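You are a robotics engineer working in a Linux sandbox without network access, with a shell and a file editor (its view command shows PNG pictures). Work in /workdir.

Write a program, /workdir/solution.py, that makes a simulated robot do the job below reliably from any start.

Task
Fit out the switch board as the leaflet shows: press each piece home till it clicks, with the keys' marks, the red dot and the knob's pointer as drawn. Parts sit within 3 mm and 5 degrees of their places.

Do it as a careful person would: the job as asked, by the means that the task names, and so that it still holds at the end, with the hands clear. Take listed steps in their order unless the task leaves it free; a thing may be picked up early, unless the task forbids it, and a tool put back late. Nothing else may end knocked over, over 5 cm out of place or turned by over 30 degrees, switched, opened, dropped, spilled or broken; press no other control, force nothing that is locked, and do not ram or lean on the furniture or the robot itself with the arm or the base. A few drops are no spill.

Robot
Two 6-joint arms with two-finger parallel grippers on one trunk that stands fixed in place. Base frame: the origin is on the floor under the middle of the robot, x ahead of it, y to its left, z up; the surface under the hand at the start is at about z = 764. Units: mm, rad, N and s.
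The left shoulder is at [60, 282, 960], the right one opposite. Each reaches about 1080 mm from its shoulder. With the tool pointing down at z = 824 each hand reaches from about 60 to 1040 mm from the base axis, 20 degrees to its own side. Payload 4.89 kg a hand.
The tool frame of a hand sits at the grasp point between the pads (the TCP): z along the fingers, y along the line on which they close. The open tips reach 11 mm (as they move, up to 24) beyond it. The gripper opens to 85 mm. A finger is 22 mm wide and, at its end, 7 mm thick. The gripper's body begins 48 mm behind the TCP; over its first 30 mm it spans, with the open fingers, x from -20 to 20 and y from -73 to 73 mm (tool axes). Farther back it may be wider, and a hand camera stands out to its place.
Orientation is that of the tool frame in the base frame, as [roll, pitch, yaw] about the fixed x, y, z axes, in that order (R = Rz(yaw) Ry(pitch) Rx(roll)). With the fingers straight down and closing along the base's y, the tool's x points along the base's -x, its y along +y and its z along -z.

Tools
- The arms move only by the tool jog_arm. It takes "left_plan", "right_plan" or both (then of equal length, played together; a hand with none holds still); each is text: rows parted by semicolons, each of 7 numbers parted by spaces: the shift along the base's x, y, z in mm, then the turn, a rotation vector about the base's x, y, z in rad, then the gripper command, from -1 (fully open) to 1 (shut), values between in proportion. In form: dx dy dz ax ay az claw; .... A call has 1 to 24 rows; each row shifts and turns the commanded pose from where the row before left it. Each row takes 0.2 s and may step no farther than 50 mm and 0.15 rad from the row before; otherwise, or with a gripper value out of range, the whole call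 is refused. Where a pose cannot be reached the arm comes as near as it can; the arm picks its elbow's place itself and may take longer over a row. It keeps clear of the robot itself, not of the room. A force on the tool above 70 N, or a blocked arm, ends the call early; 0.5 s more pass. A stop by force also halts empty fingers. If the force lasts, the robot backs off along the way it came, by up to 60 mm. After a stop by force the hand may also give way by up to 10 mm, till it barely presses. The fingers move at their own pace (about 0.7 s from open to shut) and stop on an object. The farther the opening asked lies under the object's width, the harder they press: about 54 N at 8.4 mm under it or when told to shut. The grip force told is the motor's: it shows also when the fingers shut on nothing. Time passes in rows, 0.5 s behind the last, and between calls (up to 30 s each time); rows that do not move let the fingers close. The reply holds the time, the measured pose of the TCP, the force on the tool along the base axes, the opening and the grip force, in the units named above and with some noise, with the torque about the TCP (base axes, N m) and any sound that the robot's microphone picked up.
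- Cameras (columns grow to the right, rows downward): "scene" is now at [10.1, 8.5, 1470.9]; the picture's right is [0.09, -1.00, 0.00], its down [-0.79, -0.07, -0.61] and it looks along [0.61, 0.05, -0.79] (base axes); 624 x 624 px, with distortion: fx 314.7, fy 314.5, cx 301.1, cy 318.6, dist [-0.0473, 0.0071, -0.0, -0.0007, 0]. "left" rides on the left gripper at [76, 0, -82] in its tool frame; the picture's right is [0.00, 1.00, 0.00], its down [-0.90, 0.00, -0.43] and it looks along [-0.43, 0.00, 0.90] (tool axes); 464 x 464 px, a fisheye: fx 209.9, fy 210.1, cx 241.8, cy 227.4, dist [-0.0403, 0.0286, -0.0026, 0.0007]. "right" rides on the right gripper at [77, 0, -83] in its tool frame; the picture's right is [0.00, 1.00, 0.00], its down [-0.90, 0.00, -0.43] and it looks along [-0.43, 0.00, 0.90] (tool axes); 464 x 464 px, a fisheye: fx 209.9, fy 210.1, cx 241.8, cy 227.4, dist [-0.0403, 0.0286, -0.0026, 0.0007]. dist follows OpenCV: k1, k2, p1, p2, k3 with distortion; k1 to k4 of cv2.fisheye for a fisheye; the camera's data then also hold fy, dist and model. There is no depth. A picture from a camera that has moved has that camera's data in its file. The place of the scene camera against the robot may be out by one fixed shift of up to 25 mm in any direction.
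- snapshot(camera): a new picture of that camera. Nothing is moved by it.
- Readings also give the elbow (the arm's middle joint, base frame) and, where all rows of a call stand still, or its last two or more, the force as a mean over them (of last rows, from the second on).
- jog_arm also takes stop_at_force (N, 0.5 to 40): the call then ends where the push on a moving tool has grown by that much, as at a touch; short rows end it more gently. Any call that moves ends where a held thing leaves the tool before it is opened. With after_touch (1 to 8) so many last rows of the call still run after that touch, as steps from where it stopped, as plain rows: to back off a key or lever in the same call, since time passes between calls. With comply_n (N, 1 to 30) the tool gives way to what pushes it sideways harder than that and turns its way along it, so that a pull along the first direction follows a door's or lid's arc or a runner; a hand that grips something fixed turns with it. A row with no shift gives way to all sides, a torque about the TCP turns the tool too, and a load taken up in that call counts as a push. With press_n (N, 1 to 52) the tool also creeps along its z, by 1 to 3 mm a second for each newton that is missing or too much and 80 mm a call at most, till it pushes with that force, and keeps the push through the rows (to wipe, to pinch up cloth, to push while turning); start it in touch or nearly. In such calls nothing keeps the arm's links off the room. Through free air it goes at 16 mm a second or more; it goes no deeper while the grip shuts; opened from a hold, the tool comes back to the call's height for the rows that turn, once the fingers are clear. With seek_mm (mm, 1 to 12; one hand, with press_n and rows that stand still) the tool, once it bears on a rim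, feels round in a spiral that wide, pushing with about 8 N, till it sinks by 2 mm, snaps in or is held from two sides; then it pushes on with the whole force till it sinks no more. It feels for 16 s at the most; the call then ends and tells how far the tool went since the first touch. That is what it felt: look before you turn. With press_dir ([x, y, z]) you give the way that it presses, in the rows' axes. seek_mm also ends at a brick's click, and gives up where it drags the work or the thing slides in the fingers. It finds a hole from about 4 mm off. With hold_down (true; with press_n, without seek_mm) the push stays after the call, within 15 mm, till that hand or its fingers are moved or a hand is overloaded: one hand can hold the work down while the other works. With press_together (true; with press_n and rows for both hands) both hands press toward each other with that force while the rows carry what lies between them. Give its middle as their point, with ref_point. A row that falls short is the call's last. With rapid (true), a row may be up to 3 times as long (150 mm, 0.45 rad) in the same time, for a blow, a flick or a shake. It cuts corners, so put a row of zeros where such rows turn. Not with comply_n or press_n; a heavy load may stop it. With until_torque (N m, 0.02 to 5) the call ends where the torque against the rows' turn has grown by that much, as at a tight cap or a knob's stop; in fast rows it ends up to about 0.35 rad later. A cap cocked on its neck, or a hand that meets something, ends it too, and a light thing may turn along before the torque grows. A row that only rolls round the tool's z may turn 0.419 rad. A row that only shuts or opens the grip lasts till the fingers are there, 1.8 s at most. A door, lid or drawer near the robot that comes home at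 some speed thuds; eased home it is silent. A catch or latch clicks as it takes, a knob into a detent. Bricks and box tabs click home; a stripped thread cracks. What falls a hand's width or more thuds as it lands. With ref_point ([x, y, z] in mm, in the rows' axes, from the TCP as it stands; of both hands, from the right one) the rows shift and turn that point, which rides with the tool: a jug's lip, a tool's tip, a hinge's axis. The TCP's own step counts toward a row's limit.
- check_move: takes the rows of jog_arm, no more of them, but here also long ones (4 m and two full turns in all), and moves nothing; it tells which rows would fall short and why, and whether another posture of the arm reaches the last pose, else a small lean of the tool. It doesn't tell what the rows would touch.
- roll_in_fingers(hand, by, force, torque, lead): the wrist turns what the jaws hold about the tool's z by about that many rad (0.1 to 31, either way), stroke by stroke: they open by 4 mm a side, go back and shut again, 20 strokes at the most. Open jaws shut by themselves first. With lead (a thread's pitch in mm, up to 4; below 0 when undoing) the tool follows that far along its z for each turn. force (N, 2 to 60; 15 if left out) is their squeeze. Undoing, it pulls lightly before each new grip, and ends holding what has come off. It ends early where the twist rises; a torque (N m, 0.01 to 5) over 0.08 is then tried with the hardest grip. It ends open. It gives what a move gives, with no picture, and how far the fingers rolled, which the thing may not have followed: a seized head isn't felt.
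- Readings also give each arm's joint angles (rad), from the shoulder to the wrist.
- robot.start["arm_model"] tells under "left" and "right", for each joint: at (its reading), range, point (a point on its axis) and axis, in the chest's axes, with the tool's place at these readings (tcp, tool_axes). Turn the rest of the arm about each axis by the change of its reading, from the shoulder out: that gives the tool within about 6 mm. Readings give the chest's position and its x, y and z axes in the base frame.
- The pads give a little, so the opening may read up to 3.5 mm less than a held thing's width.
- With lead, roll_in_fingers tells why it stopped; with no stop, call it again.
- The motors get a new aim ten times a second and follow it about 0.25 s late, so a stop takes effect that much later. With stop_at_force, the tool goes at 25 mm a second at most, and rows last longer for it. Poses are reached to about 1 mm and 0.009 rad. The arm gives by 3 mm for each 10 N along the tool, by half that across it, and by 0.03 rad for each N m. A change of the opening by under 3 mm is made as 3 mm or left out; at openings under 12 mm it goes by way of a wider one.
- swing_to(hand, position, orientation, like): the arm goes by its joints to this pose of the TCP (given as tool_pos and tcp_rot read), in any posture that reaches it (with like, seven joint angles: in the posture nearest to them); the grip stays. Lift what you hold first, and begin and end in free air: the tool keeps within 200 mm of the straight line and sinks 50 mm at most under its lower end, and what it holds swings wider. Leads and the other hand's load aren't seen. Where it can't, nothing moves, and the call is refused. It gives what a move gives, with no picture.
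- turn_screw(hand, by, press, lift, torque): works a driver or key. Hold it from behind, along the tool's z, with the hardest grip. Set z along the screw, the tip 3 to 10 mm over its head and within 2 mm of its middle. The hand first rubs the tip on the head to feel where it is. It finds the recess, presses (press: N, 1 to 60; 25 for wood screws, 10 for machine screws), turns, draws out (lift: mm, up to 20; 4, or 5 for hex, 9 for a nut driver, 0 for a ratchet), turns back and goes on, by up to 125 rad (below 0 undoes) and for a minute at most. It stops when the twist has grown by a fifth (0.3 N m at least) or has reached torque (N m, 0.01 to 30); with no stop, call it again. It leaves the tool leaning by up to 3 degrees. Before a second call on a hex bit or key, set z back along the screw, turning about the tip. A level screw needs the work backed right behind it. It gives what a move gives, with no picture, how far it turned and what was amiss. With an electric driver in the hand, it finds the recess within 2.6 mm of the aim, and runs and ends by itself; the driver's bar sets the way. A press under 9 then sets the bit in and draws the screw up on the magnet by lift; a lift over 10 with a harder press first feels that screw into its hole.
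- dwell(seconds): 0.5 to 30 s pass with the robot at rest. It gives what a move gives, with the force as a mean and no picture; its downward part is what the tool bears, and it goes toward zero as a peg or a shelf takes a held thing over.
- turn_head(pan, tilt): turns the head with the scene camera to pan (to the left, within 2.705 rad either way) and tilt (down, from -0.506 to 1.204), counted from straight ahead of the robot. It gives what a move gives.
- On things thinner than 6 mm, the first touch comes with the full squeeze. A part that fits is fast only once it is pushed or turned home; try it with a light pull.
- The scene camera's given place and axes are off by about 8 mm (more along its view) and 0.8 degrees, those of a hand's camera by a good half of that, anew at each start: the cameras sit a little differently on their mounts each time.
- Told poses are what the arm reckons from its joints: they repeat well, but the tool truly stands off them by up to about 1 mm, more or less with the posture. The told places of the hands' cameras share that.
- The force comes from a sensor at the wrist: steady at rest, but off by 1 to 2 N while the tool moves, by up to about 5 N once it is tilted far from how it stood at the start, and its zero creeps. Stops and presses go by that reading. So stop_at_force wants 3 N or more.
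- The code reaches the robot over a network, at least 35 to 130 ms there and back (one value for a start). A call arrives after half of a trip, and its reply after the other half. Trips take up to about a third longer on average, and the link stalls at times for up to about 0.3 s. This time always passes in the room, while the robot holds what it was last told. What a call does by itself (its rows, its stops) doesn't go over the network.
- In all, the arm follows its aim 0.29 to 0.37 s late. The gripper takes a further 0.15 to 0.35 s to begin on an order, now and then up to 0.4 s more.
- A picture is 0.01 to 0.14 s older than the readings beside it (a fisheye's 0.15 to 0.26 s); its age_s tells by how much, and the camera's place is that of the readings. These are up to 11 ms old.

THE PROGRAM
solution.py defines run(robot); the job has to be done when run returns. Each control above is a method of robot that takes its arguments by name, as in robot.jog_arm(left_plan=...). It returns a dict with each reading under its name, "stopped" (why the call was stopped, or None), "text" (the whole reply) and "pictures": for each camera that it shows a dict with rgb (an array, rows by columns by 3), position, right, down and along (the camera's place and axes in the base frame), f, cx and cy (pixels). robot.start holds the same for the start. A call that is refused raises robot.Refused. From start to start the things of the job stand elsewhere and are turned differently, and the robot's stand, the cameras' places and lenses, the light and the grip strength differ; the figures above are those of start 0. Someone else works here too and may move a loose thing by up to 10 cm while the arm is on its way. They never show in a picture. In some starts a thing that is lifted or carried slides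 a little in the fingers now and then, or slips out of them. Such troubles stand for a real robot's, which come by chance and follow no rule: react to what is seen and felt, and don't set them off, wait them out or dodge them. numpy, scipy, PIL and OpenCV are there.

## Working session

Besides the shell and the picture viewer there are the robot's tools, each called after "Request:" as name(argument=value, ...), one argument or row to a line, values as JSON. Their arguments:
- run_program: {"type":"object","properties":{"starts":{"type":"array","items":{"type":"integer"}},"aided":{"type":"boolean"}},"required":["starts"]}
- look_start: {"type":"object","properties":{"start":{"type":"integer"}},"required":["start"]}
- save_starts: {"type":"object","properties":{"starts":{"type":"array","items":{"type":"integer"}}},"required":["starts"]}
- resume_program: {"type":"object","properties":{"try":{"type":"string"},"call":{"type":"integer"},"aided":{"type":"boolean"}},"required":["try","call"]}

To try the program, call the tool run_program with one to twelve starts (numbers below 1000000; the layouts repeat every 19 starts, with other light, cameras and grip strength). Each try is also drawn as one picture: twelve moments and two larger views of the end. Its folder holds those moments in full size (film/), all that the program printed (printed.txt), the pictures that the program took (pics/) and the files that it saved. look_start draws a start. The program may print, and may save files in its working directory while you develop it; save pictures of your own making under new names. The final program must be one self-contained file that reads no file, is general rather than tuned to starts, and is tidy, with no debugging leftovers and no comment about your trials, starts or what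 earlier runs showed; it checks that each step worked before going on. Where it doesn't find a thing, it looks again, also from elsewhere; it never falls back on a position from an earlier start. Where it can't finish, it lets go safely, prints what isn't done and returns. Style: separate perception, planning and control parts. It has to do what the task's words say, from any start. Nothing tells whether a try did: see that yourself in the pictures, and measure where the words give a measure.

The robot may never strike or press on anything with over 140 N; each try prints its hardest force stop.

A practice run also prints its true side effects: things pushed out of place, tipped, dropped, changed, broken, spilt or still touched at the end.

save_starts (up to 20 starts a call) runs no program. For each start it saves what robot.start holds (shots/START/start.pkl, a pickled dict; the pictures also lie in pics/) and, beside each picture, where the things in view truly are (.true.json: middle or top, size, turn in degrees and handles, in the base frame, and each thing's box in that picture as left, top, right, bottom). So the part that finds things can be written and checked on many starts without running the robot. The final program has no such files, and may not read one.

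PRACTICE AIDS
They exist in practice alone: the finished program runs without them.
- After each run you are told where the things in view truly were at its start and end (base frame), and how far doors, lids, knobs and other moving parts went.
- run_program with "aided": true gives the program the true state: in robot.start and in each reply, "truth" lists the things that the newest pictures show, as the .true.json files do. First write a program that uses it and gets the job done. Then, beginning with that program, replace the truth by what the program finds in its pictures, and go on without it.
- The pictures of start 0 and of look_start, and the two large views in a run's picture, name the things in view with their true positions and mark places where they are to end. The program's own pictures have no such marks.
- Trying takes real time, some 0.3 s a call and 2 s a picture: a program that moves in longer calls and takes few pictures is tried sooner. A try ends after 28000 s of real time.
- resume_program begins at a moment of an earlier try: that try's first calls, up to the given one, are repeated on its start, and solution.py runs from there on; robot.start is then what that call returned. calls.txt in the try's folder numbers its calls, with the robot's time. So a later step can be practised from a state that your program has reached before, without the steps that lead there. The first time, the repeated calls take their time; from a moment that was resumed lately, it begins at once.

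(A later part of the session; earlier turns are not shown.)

```bash
cd /workdir && cat src/c_search.py src/d_kinematics.py
```

```text
# ----- the parts -------------------------------------------------------------

@dataclass(eq=False)
class Sighting:
    """A part as the pictures show it."""
    kind: Kind
    where: np.ndarray
    explained: float = 0.0     # colour evidence, summed over the area that the part shows
    fill: float = 0.0          # the same for each unit of that area, -2 to 2
    support: float = 0.0       # the share of its edges that were found
    leak: float = 0.0          # the share of its outline beyond which its colour goes on
    marked: float = 0.0        # above 0 where its marks show as they should, below where they are missing

    @property
    def centre(self):
        return apply(self.where, self.kind.shape.centre)

    @property
    def merit(self):
        return self.explained * (0.3 + self.support) * (1 - self.leak) * (1 + 0.6 * self.marked)

    @property
    def credible(self):
        return self.fill > 0.5 and self.support > 0.33 + max(self.leak - 0.1, 0)

    @property
    def body(self):
        return self.kind.shape, self.where


def evidence_at(view, colours, points):
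    u, v = np.clip(np.rint(view.project(points)).astype(int), 0, np.array(view.image.shape[1::-1]) - 1).T
    return view.evidence[colours, v, u].astype(float)


@lru_cache(maxsize=None)
def mark_samples(kind):
    """Points on a part's marks and on the face around them, their normal, and the step in colour between the two."""
    points, normals, _, owner = kind.shape.surface
    samples = []
    for index in range(len(kind.shape.solids) - kind.marks, len(kind.shape.solids)):
        mark = kind.shape.solids[index]
        normal = np.eye(3)[np.ptp(mark.points, axis=0).argmin()]
        normal = normal * np.sign(normal @ (mark.points.mean(0) - kind.shape.centre))
        facing = normals @ normal > 0.9
        on = points[facing & (owner == index)]
        on = 0.75 * on + 0.25 * on.mean(0)
        apart = np.linalg.norm(points[:, None] - on, axis=2).min(1)
        around = facing & (owner != index) & (apart > 2.5) & (apart < 5.5)
        shades = [PALETTE[colour][2] for colour in (mark.colour, kind.shape.colours[owner[around][0]])]
        step = np.subtract(*(tone_and_hue(np.array(s[len(s) // 2]) / 255) for s in shades)) * (1, 2, 2)
        samples.append((on, points[around], normal, step * (1, 2, 2) / (step @ step)))
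    return samples


def mark_contrast(kind, where, views, others, held):
    """How clearly a part's marks stand out where they should: 0.5 at best, below 0 where they are missing."""
    total, weight = 0.0, 0.25
    for view, (on, around, normal, step) in itertools.product(views, mark_samples(kind)):
        on, around = apply(where, on), apply(where, around)
        facing = unit(view.eye - on[0]) @ where[:3, :3] @ normal
        if facing > 0.25:
            hiding = [*others, (kind.shape, shifted(where, -0.9 * where[:3, :3] @ normal))]
            on, around = (p[view.shows(p, hiding, held)] for p in (on, around))
            if len(on) > 3 and len(around) > 5:
                inner, outer = (np.array(tone_and_hue(view.sample(view.image, view.project(p)))) for p in (on, around))
                total += facing * np.clip((inner.mean(1) - np.median(outer, axis=1)) @ step - 0.2, -0.25, 0.5)
                weight += facing
    return total / weight


def appraise(kind, where, views, others=(), held=False):
    """How well a part at a pose agrees with the views."""
    total, area, leaks = 0.0, 1e-6, [[]]
    for view in views:
        eye = apply(inverse(where), view.eye)
        points, colours, areas = kind.shape.visible_surface(eye)
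        seen = view.shows(apply(where, points), others, held)
        total += areas[seen] @ evidence_at(view, colours[seen], apply(where, points[seen]))
        area += areas[seen].sum()
        points, _, out, _ = kind.shape.visible_edges(eye)
        inner, beyond = kind.shape.colour_along(points - out, eye), points + 3 * out
        rim = (inner >= 0) & (kind.shape.colour_along(beyond, eye) < 0) & view.shows(apply(where, beyond), others, held)
        leaks.append(evidence_at(view, inner[rim], apply(where, beyond[rim])) > 0.5)
    leaks = np.concatenate(leaks)
    return Sighting(kind, where, total / len(views), total / area,
                    edge_support(kind.shape, where, views, others, held)[0], leaks.sum() / max(len(leaks), 1),
                    mark_contrast(kind, where, views, others, held))


def spiral_directions(count):
    k = np.arange(count) + 0.5
    z, angle = 1 - 2 * k / count, k * np.pi * (3 - np.sqrt(5))
    return np.c_[np.sqrt(1 - z * z) * np.cos(angle), np.sqrt(1 - z * z) * np.sin(angle), z]


SIGHT_LINES = spiral_directions(160)


@lru_cache(maxsize=None)
def templates(kind, count=80):
    """For each line of sight: points spread over what a part shows, their colours, the area of each."""
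    rows = []
    for line in SIGHT_LINES:
        points, colours, areas = kind.shape.visible_surface(kind.shape.centre + 200 * line)
        order = np.argsort(colours + np.random.default_rng(0).random(len(colours)))
        chosen = order[np.searchsorted(np.cumsum(areas[order]), (np.arange(count) + 0.5) * areas.sum() / count)]
        rows.append((points[chosen] - kind.shape.centre, colours[chosen], areas.sum() / count))
    return [np.array(column) for column in zip(*rows)]


def template_scores(kind, rotations, centres, shifts, views):
    """The colour evidence for a part turned by each rotation about each centre and moved by each shift."""
    points, colours, areas = templates(kind)
    scores = np.zeros((len(rotations), len(shifts)), np.float32)
    middle = centres.mean(0)
    for view in views:
        rows, columns = view.image.shape[:2]
        line = (np.einsum("nij,ni->nj", rotations, view.eye - centres) @ SIGHT_LINES.T).argmax(1)
        pixels = np.rint(view.project(points[line] @ rotations.transpose(0, 2, 1) + centres[:, None])).astype(np.int32)
        moves = np.rint(view.project(middle + shifts) - view.project(middle)).astype(np.int32)
        index = ((colours[line] * rows + pixels[..., 1]) * columns + pixels[..., 0]).astype(np.int32)
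        evidence = (view.evidence * view.clear).astype(np.float32).ravel()
        for k, (du, dv) in enumerate(moves):
            scores[:, k] += evidence.take(index + (dv * columns + du), mode="clip").sum(1) * areas[line]
    return scores / len(views)


@lru_cache(maxsize=None)
def resting_turns(kind, tilted):
    """The ways in which a part can lie on a level top, or else lean on an edge."""
    downs = [-Z, Z, X] + ([] if kind.round else [Y]) + ([-Y, -X] if kind.symmetry == 1 else [])
    leans = [np.eye(3)] + [turn(0.4 * turn(k * np.pi / 3 * Z) @ X) for k in range(6 * tilted)]
    turns = []
    for down in downs:
        repeats = (kind.symmetry or 18) if down[2] else 1
        turns += [lean @ turn(yaw * Z) @ levelling(down, -Z) for lean in leans
                  for yaw in np.arange(18 // repeats) * np.pi / 9]
    return np.array(turns)


def levels_under(board, spot, radius):
    """The heights of the tops that lie within a radius of a spot."""
    local = apply(inverse(board), spot)[:2]
    levels = set()
    for solid in [TABLE_TOP] + FURNITURE:
        low, high = solid.points.min(0), solid.points.max(0)
        inside = np.minimum(local - low[:2], high[:2] - local).min()
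        if inside > radius:
            levels = {level for level in levels if level >= WOOD_LEVEL and high[2] < -1}
        if inside > -radius:
            levels.add(high[2])
    return board[2, 3] + np.array(sorted(levels or {TABLE_LEVEL}))


def first_guesses(kind, spot, views, board, count=5):
    """The resting poses near a spot that best match the colours in the views, with their scores."""
    levels = levels_under(board, spot, 22)
    turns = resting_turns(kind, len(levels) > 1)
    heights = -(turns[:, 2] @ (kind.shape.corners - kind.shape.centre).T).min(1)
    steps = np.arange(-12, 13, 4.0)
    shifts = np.array(list(itertools.product(steps, steps, levels - levels[0])))
    centres = np.c_[np.tile(spot[:2], (len(turns), 1)), levels[0] + heights]
    scores = template_scores(kind, turns, centres, shifts, views)
    best, guesses = scores.max(1), []
    while len(guesses) < count and best.max() > 0:
        k = best.argmax()
        centre = centres[k] + shifts[scores[k].argmax()]
        guesses.append((best[k], pose(turns[k], centre - turns[k] @ kind.shape.centre)))
        best[(turns[:, 2] @ turns[k, 2] > 0.95) & (turns[:, :, 2] @ turns[k, :, 2] > 0.8)] = 0
    return guesses


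def look_alikes(kind, where):
    """Poses in which a part has nearly the same outline."""
    if kind is KNOB:
        turns = [flip @ turn(k * np.pi / 12 * Z) for flip in (np.eye(3), turn(np.pi * X)) for k in range(24)]
    elif kind in (REGULATOR, SOCKET):
        turns = [turn(k * np.pi / 2 * Z) for k in range(1, 4 // kind.symmetry)]
    else:
        turns = [turn(np.pi * Z)] if kind.symmetry == 1 else [turn(np.pi * X)] if kind is FUSE else []
    return [where @ pose(t, kind.shape.centre - t @ kind.shape.centre) for t in turns]


def pin_down(kind, start, views, others, stages=COARSE + FINE, spread=None, held=False):
    """The sighting that is reached from a rough pose; a spread is the stiffness that ties it to that pose."""
    prior = None if spread is None else (start, spread)
    return appraise(kind, fit_pose(kind.shape, start, views, stages, others, prior, held), views, others, held)


def settle_turn(sighting, views, others, spread=None, held=False, doubt=0.0):
    """Choose between the poses that differ only in small marks; a rival has to win by a share called doubt."""
    kind = sighting.kind
    rivals = look_alikes(kind, sighting.where)
    if kind is KNOB:
        rivals = [max(side, key=lambda where: mark_contrast(kind, where, views, others, held))
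                  for side in (rivals[:24], rivals[24:])]
    rivals = [pin_down(kind, where, views, others, WIDE[2:], spread, held) for where in rivals]
    best = max(rivals, key=lambda s: s.merit, default=sighting)
    return best if best.merit > sighting.merit + doubt * abs(sighting.merit) else sighting


def levelled(sighting, views, others, board):
    """Lay a part flat on the top that is under it, unless the views show that it leans."""
    shape, rotation = sighting.kind.shape, sighting.where[:3, :3]
    axis = rotation[:, np.abs(rotation[2]).argmax()]
    if sighting.kind.round and abs(rotation[2, 2]) < 0.7:
        axis = Z - rotation[:, 2] * rotation[2, 2]
    axis = axis * np.sign(axis[2])
    if angle_between(axis, Z) > 0.35:
        return sighting
    rotation = levelling(axis) @ rotation
    flat = pose(rotation, sighting.centre - rotation @ shape.centre)
    drop = min(levels_under(board, sighting.centre, 15) - apply(flat, shape.corners)[:, 2].min(), key=abs)
    rests = abs(drop) < 6
    flat = pin_down(sighting.kind, shifted(flat, rests * drop * Z), views, others, WIDE[2:],
                    stiffness((5, 5, 0.3 if rests else 5), (0.001, 0.001, 0.2)))
    return flat if flat.merit > 0.94 * sighting.merit else sighting


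def overlaps(sighting, bodies):
    """Whether a sighting claims much of the room that other things take up."""
    points = apply(sighting.where, sighting.kind.shape.surface[0][::8])
    return any((shape.depth_inside(apply(inverse(where), points)) > 1.5).mean() > 0.12 for shape, where in bodies)


def views_of(spot, views, screens, count=3):
    """The nearest views that show the space around a spot, one from each place."""
    probes = spot + np.array(list(itertools.product((-14, 0, 14), (-14, 0, 14), (0, 10))))
    rated = [(view.shows(probes, screens).mean(), view) for view in views]
    rated = sorted((r for r in rated if r[0] > 0.6), key=lambda r: np.linalg.norm(r[1].eye - spot) / r[0] ** 2)
    chosen = []
    for _, view in rated:
        if len(chosen) < count and all(angle_between(view.eye - spot, c.eye - spot) > 0.2 for c in chosen):
            chosen.append(view)
    return chosen


def likely_spots(views, board, xs, ys, screens):
    """Places on the table at which all views show the colours of some part, the likeliest first."""
    cell = 4.0
    grid = level_grid(np.eye(4), np.arange(xs[0], xs[1], cell), np.arange(ys[0], ys[1], cell), TABLE_LEVEL)
    for solid in (FURNITURE[0], FURNITURE[-1]):
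        low, high = solid.points.min(0), solid.points.max(0)
        grid[((grid[..., :2] > low[:2]) & (grid[..., :2] < high[:2])).all(2), 2] = high[2]
    points = apply(board, grid + (0, 0, 12)).reshape(-1, 3)
    total, weight = np.zeros(len(points)), np.full(len(points), 1e-3)
    for view in views:
        strongest = np.delete(view.evidence, (CHROME, BRASS), axis=0).max(0).astype(np.float32)
        nearness = view.shows(points, screens[:1]) * (200 / np.linalg.norm(points - view.eye, axis=1)) ** 4
        total += nearness * view.sample(np.clip(strongest, 0, 1), view.project(points))
        weight += nearness
    share = ndimage.gaussian_filter((total / weight).reshape(grid.shape[:2]), 7 / cell)
    peaks = np.flatnonzero((share == ndimage.maximum_filter(share, 5)) & (share > 0.4))
    return points[peaks[np.argsort(-share.ravel()[peaks])]]


def identify(spot, views, board, kinds, others):
    """The sighting that best explains what some views show at a spot."""
    guesses = sorted(((score, kind, where) for kind in kinds for score, where in first_guesses(kind, spot, views, board)),
                     key=lambda guess: -guess[0])
    trials = [pin_down(kind, where, views, others) for score, kind, where in guesses[:7] if score > 0.7 * guesses[0][0]]
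    trials = sorted(trials, key=lambda s: -s.merit)[:3]
    trials = [levelled(settle_turn(s, views, others), views, others, board) for s in trials
              if s.fill > 0.3 and s.merit > 0.6 * trials[0].merit]
    return max(trials, key=lambda s: s.merit, default=None)


def find_parts(views, board, xs, ys, kinds, known=()):
    """Sightings of parts of the given kinds in a region of the board's frame, beside those known."""
    screens, found = [(BOX, board)] + [s.body for s in known], []
    for spot in likely_spots(views, board, xs, ys, screens):
        if any(s.kind.shape.depth_inside(apply(inverse(s.where), [spot]))[0] > -4 for s in [*known, *found]):
            continue
        near = views_of(spot, views, screens)
        if len(near) > 1:
            best = identify(spot, near, board, kinds, [(FIXTURE, board)] + [s.body for s in [*known, *found]])
            if best is not None and best.credible:
                found.append(best)
    kept = []
    for sighting in sorted(found, key=lambda s: -s.merit):
        if not overlaps(sighting, [s.body for s in [*known, *kept]]):
            kept.append(sighting)
    return kept


def find_held(kind, expected, tool, views, others):
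    """A part between the jaws: where it is expected, unless the views show that it has slid."""
    axes = tool[:3, :3]
    tight = stiffness((0.8, 0.5, 0.5), (0.008, 0.015, 0.008), axes)
    loose = stiffness((4.0, 1.0, 4.0), (0.04, 0.2, 0.04), axes)
    centre = apply(expected, kind.shape.centre)
    turns = np.array([turn(angle * axes[:, 1]) @ expected[:3, :3] for angle in np.arange(-0.6, 0.61, 0.1)])
    steps = np.arange(-12, 12.1, 1.5)
    shifts = np.array([x * axes[:, 0] + z * axes[:, 2] for x in steps for z in steps])
    scores = template_scores(kind, turns, np.tile(centre, (len(turns), 1)), shifts, views)
    k, j = np.unravel_index(scores.argmax(), scores.shape)
    guess = pose(turns[k], centre + shifts[j] - turns[k] @ kind.shape.centre)
    steady = pin_down(kind, expected, views, others, FINE, tight, True)
    slid = max((pin_down(kind, start, views, others, COARSE[2:] + FINE, loose, True) for start in (expected, guess)),
               key=lambda s: s.merit)
    best = slid if slid.merit > steady.merit + 0.06 * abs(steady.merit) else steady
    return settle_turn(best, views, others, tight, True, doubt=0.03)


def still_there(sighting, view, others):
    """Whether a newer view shows a part where it was sighted, as far as it shows that place."""
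    points = apply(sighting.where, sighting.kind.shape.surface[0][::10])
    if view.shows(points, others).mean() < 0.25:
        return True
    seen = pin_down(sighting.kind, sighting.where, [view], others, FINE, stiffness(0.5, 0.02))
    return seen.fill > 0.1 and seen.support > 0.3


def refine(sighting, views, others):
    """Bring a sighting into line with closer views."""
    better = pin_down(sighting.kind, sighting.where, views, others, FINE)
    sighting.where = levelled(settle_turn(better, views, others, doubt=0.02)).where


def find_seated(kind, home, views, others):
    """The part that stands in a seat, home or not, if it is turned as it should be."""
    along = stiffness((0.5, 0.5, 3.0), 0.015)
    seen = max((pin_down(kind, shifted(home, height * Z), views, others, WIDE[2:], along) for height in (0, 3, 7)),
               key=lambda s: s.support)
    if seen.support < 0.35 or settle_turn(seen, views, others, along, doubt=0.05).marked > seen.marked + 0.2:
        return None
    return seen


# =============================================================================
# Planning
# =============================================================================

DOWN = np.diag([-1.0, 1.0, -1.0])


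def signed_angle(a, b, axis):
    a, b = a - axis * (a @ axis), b - axis * (b @ axis)
    return np.arctan2(axis @ cross(a, b), a @ b)


def cross(a, b):
    return np.array([a[1] * b[2] - a[2] * b[1], a[2] * b[0] - a[0] * b[2], a[0] * b[1] - a[1] * b[0]])


class Kinematics:
    """One six-joint arm, kept in the posture family that it starts in."""

    def __init__(self, start, side):
        model = start["arm_model"][side]
        chest = pose(np.array(start["chest axes"]).T, start["chest position"])
        real = [i for i, axis in enumerate(model["axis"]) if np.linalg.norm(axis) > 0.5]
        self.rest = np.array(model["at"])[real]
        self.limits = np.array(model["range"])[real]
        self.points = apply(chest, np.array(model["point"])[real])
        self.axes = unit(np.array(model["axis"])[real] @ chest[:3, :3].T)
        axes = Rotation.from_matrix(np.array(model["tool_axes"]).T).as_matrix()
        self.tool = chest @ pose(axes, model["tcp"])
        self.hand_length = (self.tool[:3, 3] - self.points[4]) @ self.tool[:3, 2]
        self.wrist = self.tool[:3, 3] - self.hand_length * self.tool[:3, 2]

    def links(self, joints):
        """How each link has moved from rest."""
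        moves = [np.eye(4)]
        for point, axis, angle in zip(self.points, self.axes, joints - self.rest):
            rotation = turn(axis * angle)
            moves.append(moves[-1] @ pose(rotation, point - rotation @ point))
        return moves[1:]

    def forward(self, joints):
        return self.links(joints)[-1] @ self.tool

    def joints_for(self, tool, margin=0.15):
        """The joint angles for a tool pose, or None if it is out of easy reach."""
        points, axes, across = self.points, self.axes, self.axes[1]
        wrist = tool[:3, 3] - self.hand_length * tool[:3, 2] - points[0]
        rest = self.wrist - points[0]
        offset, radius = rest @ across, np.hypot(*wrist[:2])
        if radius < abs(offset) + 150:
            return None
        ahead = unit((rest - offset * across) * (1, 1, 0))
        pan = signed_angle(np.sqrt(radius ** 2 - offset ** 2) * ahead + offset * across, wrist, axes[0])
        back = turn(-pan * axes[0])
        wrist, hand = back @ wrist + points[0], back @ tool[:3, :3]
        if abs(hand[:, 2] @ across) > 0.95:
            return None
        fifth = unit(cross(hand[:, 2], across)) * np.sign(axes[4] @ cross(self.tool[:3, 2], across))
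        flat = np.eye(3) - np.outer(across, across)
        goal = flat @ (wrist - fifth * ((self.wrist - points[3]) @ axes[4]) - points[1])
        upper, fore = flat @ (points[2] - points[1]), flat @ (points[3] - points[2])
        bend = (goal @ goal - upper @ upper - fore @ fore) / (2 * np.sqrt((upper @ upper) * (fore @ fore)))
        if not -1 < bend < np.cos(2 * margin):
            return None
        rest_bend = signed_angle(upper, fore, across)
        elbow = np.sign(rest_bend) * np.arccos(bend) - rest_bend
        shoulder = signed_angle(upper + turn(elbow * across) @ fore, goal, across)
        pitch = signed_angle(axes[4], fifth, across)
        hand = turn(-pitch * across) @ hand
        swing = signed_angle(self.tool[:3, 2], hand[:, 2], axes[4])
        roll = signed_angle(self.tool[:3, 0], turn(-swing * axes[4]) @ hand[:, 0], axes[5])
        joints = self.rest + (pan, shoulder, elbow * np.sign(axes[2] @ across),
                              (pitch - shoulder - elbow) * np.sign(axes[3] @ across), swing, roll)
        middle = self.limits.mean(1)
        joints = middle + wrap(joints - middle)
        if np.any(np.abs(joints - middle) > np.ptp(self.limits, axis=1) / 2 - margin):
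            return None
        return joints

    def path(self, start, goal):
        """Tool poses along a straight line, turning the way that the joints allow."""
        first, last = self.joints_for(start, 0.0), self.joints_for(goal, 0.0)
        length = np.linalg.norm(goal[:3, 3] - start[:3, 3])
        if first is None or last is None:
            steps = offset_between(start, goal)
            return [nudged(start, steps * t) for t in np.linspace(0, 1, 41)]
        count = 2 + int(length / 8 + np.abs(last - first).max() / 0.03)
        path = []
        for t in np.linspace(0, 1, count):
            by_joints = self.forward(first + t * (last - first))
            path.append(pose(by_joints[:3, :3], start[:3, 3] + t * (goal[:3, 3] - start[:3, 3])))
        return [start] + path[1:-1] + [goal]
```

```bash
cd /workdir && cat src/e_planning.py
```

```text
# ----- room ------------------------------------------------------------------

def clearance(points, bodies, enough=12.0):
    """The least distance from some points to some (shape, pose) pairs, up to a distance that is enough."""
    least = enough
    for shape, where in bodies:
        local = apply(inverse(where), points)
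        near = local[((local > shape.corners.min(0) - enough) & (local < shape.corners.max(0) + enough)).all(1)]
        if len(near):
            least = min(least, -shape.depth_inside(near.astype(np.float32)).max())
    return least


def hand_clearance(tool, gap, bodies):
    return clearance(apply(tool, hand_points(whole(gap))), bodies)


def backed(tool, distance):
    """A tool pose drawn back along its fingers."""
    return shifted(tool, -distance * tool[:3, 2])


class Bench:
    """What is known of the board and the parts."""

    def __init__(self, board):
        self.board = board
        self.loose = []
        self.filled = []

    def seat_pose(self, seat):
        return self.board @ pose(None, seat.position)

    @property
    def fitted(self):
        return [Sighting(seat.kind, self.seat_pose(seat)) for seat in self.filled]

    @property
    def wanted(self):
        return [kind for kind in KINDS if any(s.kind is kind and s not in self.filled for s in SEATS)]

    def screens(self, without=None):
        """What may hide a part from a camera."""
        return [(FIXTURE, self.board)] + [s.body for s in self.fitted + self.loose if s is not without]

    def obstacles(self, without=None):
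        return [(SURROUNDINGS, self.board)] + self.screens(without)[1:]

    @property
    def safe_level(self):
        """The height above which a hand and its load move freely."""
        tops = [apply(s.where, s.kind.shape.corners)[:, 2].max() for s in self.fitted + self.loose]
        return max([self.board[2, 3] + 22] + tops) + 18

    def drawn_back(self, tool, load=0.0):
        """A tool pose drawn back till the tips, and a load that hangs so far below them, are at the safe level."""
        lowest = apply(tool, hand_points(30))[:, 2].min() - load
        return backed(tool, max(self.safe_level - lowest, 0) / -tool[2, 2])


# ----- holds -----------------------------------------------------------------

PAD = 11.0    # half the width of a finger
HALF_TURN = pose(turn(np.pi * Z))


@dataclass(eq=False)
class Hold:
    """A way in which the jaws hold a part."""
    kind: Kind
    grip: np.ndarray          # the tool's pose in the part's frame
    width: float
    firmness: float = 1.0     # 0 to 1
    skew: float = 0.0         # the angle between the pads and the faces that they meet

    @property
    def flipped(self):
        return Hold(self.kind, self.grip @ HALF_TURN, self.width, self.firmness, self.skew)

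    @property
    def lean(self):
        """How far the tool leans when the part stands upright."""
        return angle_between(self.grip[:3, 2], -Z)


def span_under_pads(points, sides, tips, margin=0.0):
    """How far points, in the tool's axes, reach toward each pad, for pads at each side shift and tip depth."""
    under = (np.abs(points[:, 0] - sides[:, None]) < PAD + margin) & (points[:, 2] < tips[:, None] + margin)
    return np.where(under, points[:, 1], 99).min(1), np.where(under, points[:, 1], -99).max(1)


def width_in(kind, grip):
    """The opening at which jaws at a pose in a part's frame come to rest on it."""
    points = apply(inverse(grip), kind.shape.skin)
    low, high = span_under_pads(points, np.zeros(1), np.array([finger_reach(30)]), -0.5)
    return max(float(high[0] - low[0]), 0.0)


def holds_along(kind, rotation, sides, skew=0.0, step=1.5):
    """The sound holds for a tool turned by a rotation in the part's frame and shifted sideways by given amounts."""
    shape = kind.shape
    skin = ((shape.skin - shape.centre) @ rotation).astype(np.float32)
    first, last = skin[:, 2].min(), skin[:, 2].max()
    sides, tips = np.array(list(itertools.product(sides, np.arange(first + 4, min(last + 2, first + 44), step)))).T
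    spans, wider = span_under_pads(skin, sides, tips), span_under_pads(skin, sides, tips, 2.0)
    widths = spans[1] - spans[0]
    firmness = 1.0 * ((widths > 8) & (widths < 70) & (wider[1] - spans[1] < 1) & (spans[0] - wider[0] < 1))
    points, normals, areas, owner = shape.surface
    areas = areas * (shape.colours[owner] != MINT)     # a ball turns between flat pads
    points, normals, middles = (points - shape.centre) @ rotation, normals @ rotation, []
    for sign, reach in zip((-1, 1), spans):
        facing = sign * normals[:, 1] > 0.85
        across, out, deep = points[facing].T
        under = (np.abs(across - sides[:, None]) < PAD - 1) & (deep < tips[:, None] - 0.5)
        touch = under * areas[facing] * np.exp(-np.abs(out - reach[:, None]) / (0.5 + 6 * skew)) + 1e-9
        area = touch.sum(1) + 1e-9
        middle = np.array([touch @ across, touch @ deep]) / area
        overlap = tips - middle[1] + 1.7 * np.sqrt(np.maximum(touch @ deep ** 2 / area - middle[1] ** 2, 0))
        firmness *= np.sqrt(np.sqrt(np.minimum(area / 180, 1)) * np.clip(overlap / 11, 0, 1)
                            * np.clip(1 - 0.03 * np.abs(middle[0] - sides), 0, 1))
        middles.append(middle)
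    firmness *= np.clip(1 - 3 * np.linalg.norm(middles[1] - middles[0], axis=0) / np.maximum(widths, 1), 0, 1)
    return [Hold(kind, pose(rotation, shape.centre + rotation @ (sides[i], (spans[0][i] + spans[1][i]) / 2,
                                                                 tips[i] - finger_reach(widths[i]))),
                 float(widths[i]), float(firmness[i]), skew)
            for i in np.argsort(-firmness, kind="stable") if firmness[i] > 0.15]


def tip_corners(hold):
    """The corners of the finger tips in the part's frame."""
    return apply(hold.grip, [(x, y * (hold.width / 2 + 8), finger_reach(hold.width))
                             for x in (-PAD, PAD) for y in (-1, 1)])


def varied(holds, apart, count):
    """The firmest holds that lie apart from each other."""
    chosen = []
    for hold in holds:
        if len(chosen) < count and all(np.linalg.norm(hold.grip[:3, 3] - c.grip[:3, 3]) > apart for c in chosen):
            chosen.append(hold)
    return chosen


def either_way(holds):
    """Each hold with the camera on the one side and on the other, the firmest first."""
    return [turned for hold in sorted(holds, key=lambda h: -h.firmness) for turned in (hold, hold.flipped)]


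def closing_axes(kind):
    return [turn(k * np.pi / 6 * Z) @ X for k in range(6)] if kind.round else [X, Y]


@lru_cache(maxsize=None)
def top_holds(kind):
    """The holds from straight above with which a part can be pressed home."""
    holds = []
    for closing in closing_axes(kind):
        high = [h for h in holds_along(kind, frame(closing, -Z), [0.0], step=0.5) if tip_corners(h)[:, 2].min() > 2.1]
        holds += varied(high, 1.4, 8)
    return either_way(holds)


@lru_cache(maxsize=None)
def side_holds(kind):
    """The holds from a side, through which a part that is held from below can be turned over."""
    holds = []
    for closing in closing_axes(kind)[::3 if kind.round else 1]:
        for sign in (-1, 1):
            holds += varied(holds_along(kind, frame(closing, sign * np.cross(Z, closing)), np.arange(-24, 25, 3.0)), 7, 4)
    return either_way(holds)


# ----- from the table to the seat --------------------------------------------

@dataclass
class Move:
    """A planned step: the arm, the hold that it takes, its tool's pose, its opening before, and the cost."""
    arm: Kinematics
    hold: Hold
    tool: np.ndarray
    opening: float
    cost: float
    giver_tool: np.ndarray = None


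def tightness(room):
    """The cost of having only so much room."""
    return 0.15 * max(0.0, 4.5 - room) ** 1.5


class Planner:
    """Finds the steps that bring a part into one seat."""

    def __init__(self, bench, arms, seat):
        self.bench, self.arms, self.seat = bench, arms, seat
        self.known = {}

    def other(self, arm):
        return self.arms[1] if arm is self.arms[0] else self.arms[0]

    def insertion(self, arm, hold, short=0.0, near=None):
        """The best way to bring a held part home, or to so many mm short of it; turns near a given one are preferred."""
        if near is not None:
            return min(self.insertions(arm, hold, short), default=None,
                       key=lambda move: move.cost + 0.1 * distance_between(move.tool, near)[1])
        if (arm, hold, short) not in self.known:
            self.known[arm, hold, short] = min(self.insertions(arm, hold, short), key=lambda m: m.cost, default=None)
        return self.known[arm, hold, short]

    def insertions(self, arm, hold, short):
        if hold.lean > 0.45 or hold.skew > 0.06:
            return
        home, turns = self.bench.seat_pose(self.seat), hold.kind.symmetry or 12
        for k in range(turns):
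            tool = home @ pose(turn(2 * np.pi * k / turns * Z)) @ hold.grip
            joints = [arm.joints_for(shifted(tool, height * Z)) for height in (0, 75)]
            if all(j is not None for j in joints):
                end, bodies = shifted(tool, short * Z), self.bench.obstacles()
                beside = hand_clearance(shifted(end, 3 * Z), hold.width + 6, bodies[1:])
                if min(beside, hand_clearance(end, hold.width, bodies)) > 0.8:
                    yield Move(arm, hold, tool, hold.width + 6, 2.5 * hold.lean + tightness(beside)
                               + 0.02 * abs(joints[0][5]) - 0.8 * np.log(hold.firmness))

    def meeting(self, giver, held, taken):
        """A pose of the part in front of the board at which one arm has one hold and the other arm the other."""
        taker = self.other(giver)
        first, second = held.grip[:3, 2], taken.grip[:3, 2]
        leftward = (second - first) * (1 if giver is self.arms[0] else -1)
        upright = frame(leftward, -first - second).T
        spot = apply(self.bench.board, (-240, 0, 0))
        for lift, yaw, pitch in itertools.product((0, 40), (0, 0.35, -0.35), (0, -0.25)):
            rotation = turn(yaw * Z) @ turn(pitch * Y) @ upright
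            centre = np.array([spot[0], 0.4 * spot[1], self.bench.safe_level + 10 + lift])
            where = pose(rotation, centre - rotation @ held.kind.shape.centre)
            tools = [(arm, backed(where @ hold.grip, back)) for arm, hold in ((giver, held), (taker, taken))
                     for back in (0, 60)]
            if all(arm.joints_for(tool, 0.25) is not None and tool[2, 2] < -0.42 for arm, tool in tools):
                return where
        return None

    def hand_over(self, giver, held, again=True, preferred=None):
        """The cheapest way for the other arm to take a part so that it can go on to its seat."""
        taker, best = self.other(giver), None
        from_below = held.lean > 2.2
        if from_below and not again:
            return None
        for hold in side_holds(held.kind) if from_below else top_holds(held.kind):
            if not 0.95 < angle_between(held.grip[:3, 2], hold.grip[:3, 2]) < 2.15:
                continue
            if best is not None and 1 - 0.8 * np.log(hold.firmness) > best.cost:
                break
            room = self.room_between(held, hold)
            if room < 1.8:
                continue
            onward = self.hand_over(taker, hold, False) if from_below else self.insertion(taker, hold)
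            where = onward and self.meeting(giver, held, hold)
            if where is not None:
                facing = -hold.grip[:3, 0] @ held.grip[:3, 2]
                cost = 1 + onward.cost + tightness(room) + 0.15 * (1 - facing) - from_below * np.log(hold.firmness)
                if preferred is not None and distance_between(hold.grip, preferred.hold.grip)[1] > 0.1:
                    cost += 0.5
                if best is None or cost < best.cost:
                    best = Move(taker, hold, where @ hold.grip, hold.width + 12, cost, where @ held.grip)
        return best

    @staticmethod
    def room_between(held, taken):
        """How near two hands come as one closes on a part and the other lets go of it."""
        room = 12.0
        for given_gap, taken_gap, back in ((0, 12, 0), (10, 0, 0), (0, 12, 25)):
            giver = [(hand_shape(whole(held.width + given_gap)), held.grip), (WRIST, held.grip)]
            room = min(room, hand_clearance(backed(taken.grip, back), taken.width + taken_gap, giver))
            if room < 1.8:
                break
        return room

    def tool_turns(self, where, kind):
        """Rotations of the tool with which to reach down for a part, each with its skew."""
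        rotation = where[:3, :3]
        closings = [rotation @ axis for axis in closing_axes(kind)]
        if kind.round and abs(rotation[2, 2]) < 0.97:
            closings = [unit(np.cross(Z, rotation[:, 2]))] + (closings if abs(rotation[2, 2]) > 0.7 else [])
        outward = unit((where[:3, 3] - apply(self.bench.board, (-700, 0, 0))) * (1, 1, 0))
        turns = []
        for closing in (c for c in closings if abs(c[2]) < 0.62):
            square = frame(closing, -Z + closing * closing[2])
            approaches = [axis * -np.sign(axis[2]) for axis in rotation.T if abs(axis @ closing) < 0.01]
            approaches += [turn(angle * closing) @ square[:, 2] for angle in (0, 0.25, -0.25, 0.5, -0.5)]
            approaches += [unit(lean * outward - Z) for lean in (0, 0.15, 0.3)]
            for approach in approaches:
                candidate, skew = frame(closing, approach), abs(np.arcsin(approach @ closing))
                if approach[2] < -0.78 and skew < 0.5 and all(
                        np.linalg.norm(candidate - known) > 0.08 for known, _ in turns):
                    turns.append((candidate, skew))
        return turns

    def pick_holds(self, sighting):
        """Holds on a loose part that keep the tips off what it lies on."""
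        where, kind, holds = sighting.where, sighting.kind, []
        under = [(SURROUNDINGS, self.bench.board)]
        for rotation, skew in self.tool_turns(where, kind):
            found = holds_along(kind, where[:3, :3].T @ rotation, np.arange(-27, 28, 1.5), skew)
            if found:
                corners = apply(inverse(under[0][1]) @ where, np.vstack([tip_corners(h) for h in found]))
                free = -SURROUNDINGS.depth_inside(corners).reshape(-1, 4).max(1)
                holds += varied([h for h, room in zip(found, free) if room > 2.5], 3.5, 14)
        if where[2, 2] > 0.75:
            holds += top_holds(kind)[::2]
        return holds

    def pick(self, sighting, preferred=None):
        """The cheapest way to take up a loose part; a preferred move's arm and turn get a discount."""
        options = []
        for hold in self.pick_holds(sighting):
            for turned, arm in itertools.product((hold, hold.flipped), self.arms):
                tool = sighting.where @ turned.grip
                cost = (0.8 * angle_between(tool[:3, 2], -Z) + 4 * hold.skew - 0.8 * np.log(hold.firmness)
                        + 0.0005 * np.linalg.norm(tool[:3, 3] - arm.points[0]))
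                if preferred is not None:
                    cost += 0.25 * (arm is not preferred.arm) + 0.25 * (distance_between(tool, preferred.tool)[1] > 0.5)
                options.append((cost + (1 if hold.lean > 0.45 else 2.5 * hold.lean), Move(arm, turned, tool, 0, cost)))
        best, bodies = None, self.bench.obstacles(sighting)
        for least, move in sorted(options, key=lambda option: option[0]):
            if best is not None and least + 0.05 > best.cost:
                break
            if self.fits_around(move, sighting, bodies) and (best is None or move.cost + 1 * (move.hold.lean > 0.45) < best.cost):
                onward = self.insertion(move.arm, move.hold) or self.hand_over(move.arm, move.hold)
                move.cost += 4.0 if onward is None else onward.cost
                if best is None or move.cost < best.cost:
                    best = move
        return best

    def fits_around(self, move, sighting, bodies):
        """Whether a pick is in reach and has room; sets its opening and adds the cost of a tight fit."""
        tool, width = move.tool, move.hold.width
        if any(move.arm.joints_for(t) is None for t in (tool, self.bench.drawn_back(shifted(tool, 20 * Z), 30))):
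            return False
        if hand_clearance(tool, width, bodies) < 1.5:
            return False
        costs = {}
        for spare in (14, 10, 6):
            room = min(hand_clearance(backed(tool, back), width + spare, bodies + [sighting.body]) for back in (0, 25))
            if room > 1.5:
                costs[spare] = tightness(room) + 0.02 * (14 - spare)
            if room > 3:
                break
        if not costs:
            return False
        spare = min(costs, key=costs.get)
        move.opening = width + spare
        move.cost += costs[spare] + 2.0 * (hand_clearance(tool, move.opening, [(SIDELINES, self.bench.board)]) < 0)
        return True


def resting_place(bench, arm, hold):
    """The tool's pose with which a held part comes to lie on a free bit of the table in front of the board."""
    shape = hold.kind.shape
    downs = sorted(np.r_[np.eye(3), -np.eye(3)], key=lambda d: -d @ hold.grip[:3, 2])
    down = downs[1] if hold.kind is NIGHT and downs[0][2] < 0 and hold.lean > 0.7 else downs[0]
    flat = levelling(down, -Z)
    flat = turn(signed_angle(flat @ hold.grip[:3, 0], -X, Z) * Z) @ flat
    for y, x, yaw in itertools.product((0, 70, -70, 140, -140), (-235, -290), (0, 1.5, -1.5)):
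        rotation = turn(yaw * Z) @ flat
        spot = apply(bench.board, (x, y, TABLE_LEVEL))
        where = pose(rotation, spot - (rotation @ shape.centre) * (1, 1, 0) - (shape.corners @ rotation[2]).min() * Z)
        if all(np.linalg.norm((s.centre - spot)[:2]) > 80 for s in bench.loose) and \
                arm.joints_for(where @ hold.grip) is not None:
            return where @ hold.grip
    return None


def viewpoints(bench, arm, tool, spot):
    """Two reachable tool poses beside a given one, from which the camera sees a spot from different sides."""
    around = [shifted(tool, 55 * turn(k * np.pi / 4 * Z) @ X) for k in range(8)] + [tool]
    eyes = [(t, apply(t, CAMERA_IN_TOOL)) for t in around if arm.joints_for(t) is not None
            and hand_clearance(t, 85, bench.obstacles()) > 10 and apply(inverse(t), spot)[0] > -20]
    board = inverse(bench.board)
    eyes = [(t, eye) for t, eye in eyes if not BOX.hides(apply(board, [spot]), apply(board, eye))[0]] or eyes
    pairs = list(itertools.combinations(eyes, 2))
    if not pairs:
        return [tool]
    best = max(pairs, key=lambda pair: np.linalg.norm(pair[0][1] - pair[1][1])
               - 0.4 * sum(np.linalg.norm((eye - spot)[:2]) for _, eye in pair))
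    return [t for t, _ in best]


def overview(arm, eye, lowest):
    """A reachable tool pose that has the camera look down from a place, or from as near to it as can be."""
    for lean in (0, 0.15, 0.3, 0.45):
        rotation = turn(-lean * Y) @ DOWN
        tool = pose(rotation, eye - 60 * lean * X - rotation @ CAMERA_IN_TOOL)
        tool[2, 3] = max(tool[2, 3], lowest)
        if arm.joints_for(tool) is not None:
            return tool
    return None
```

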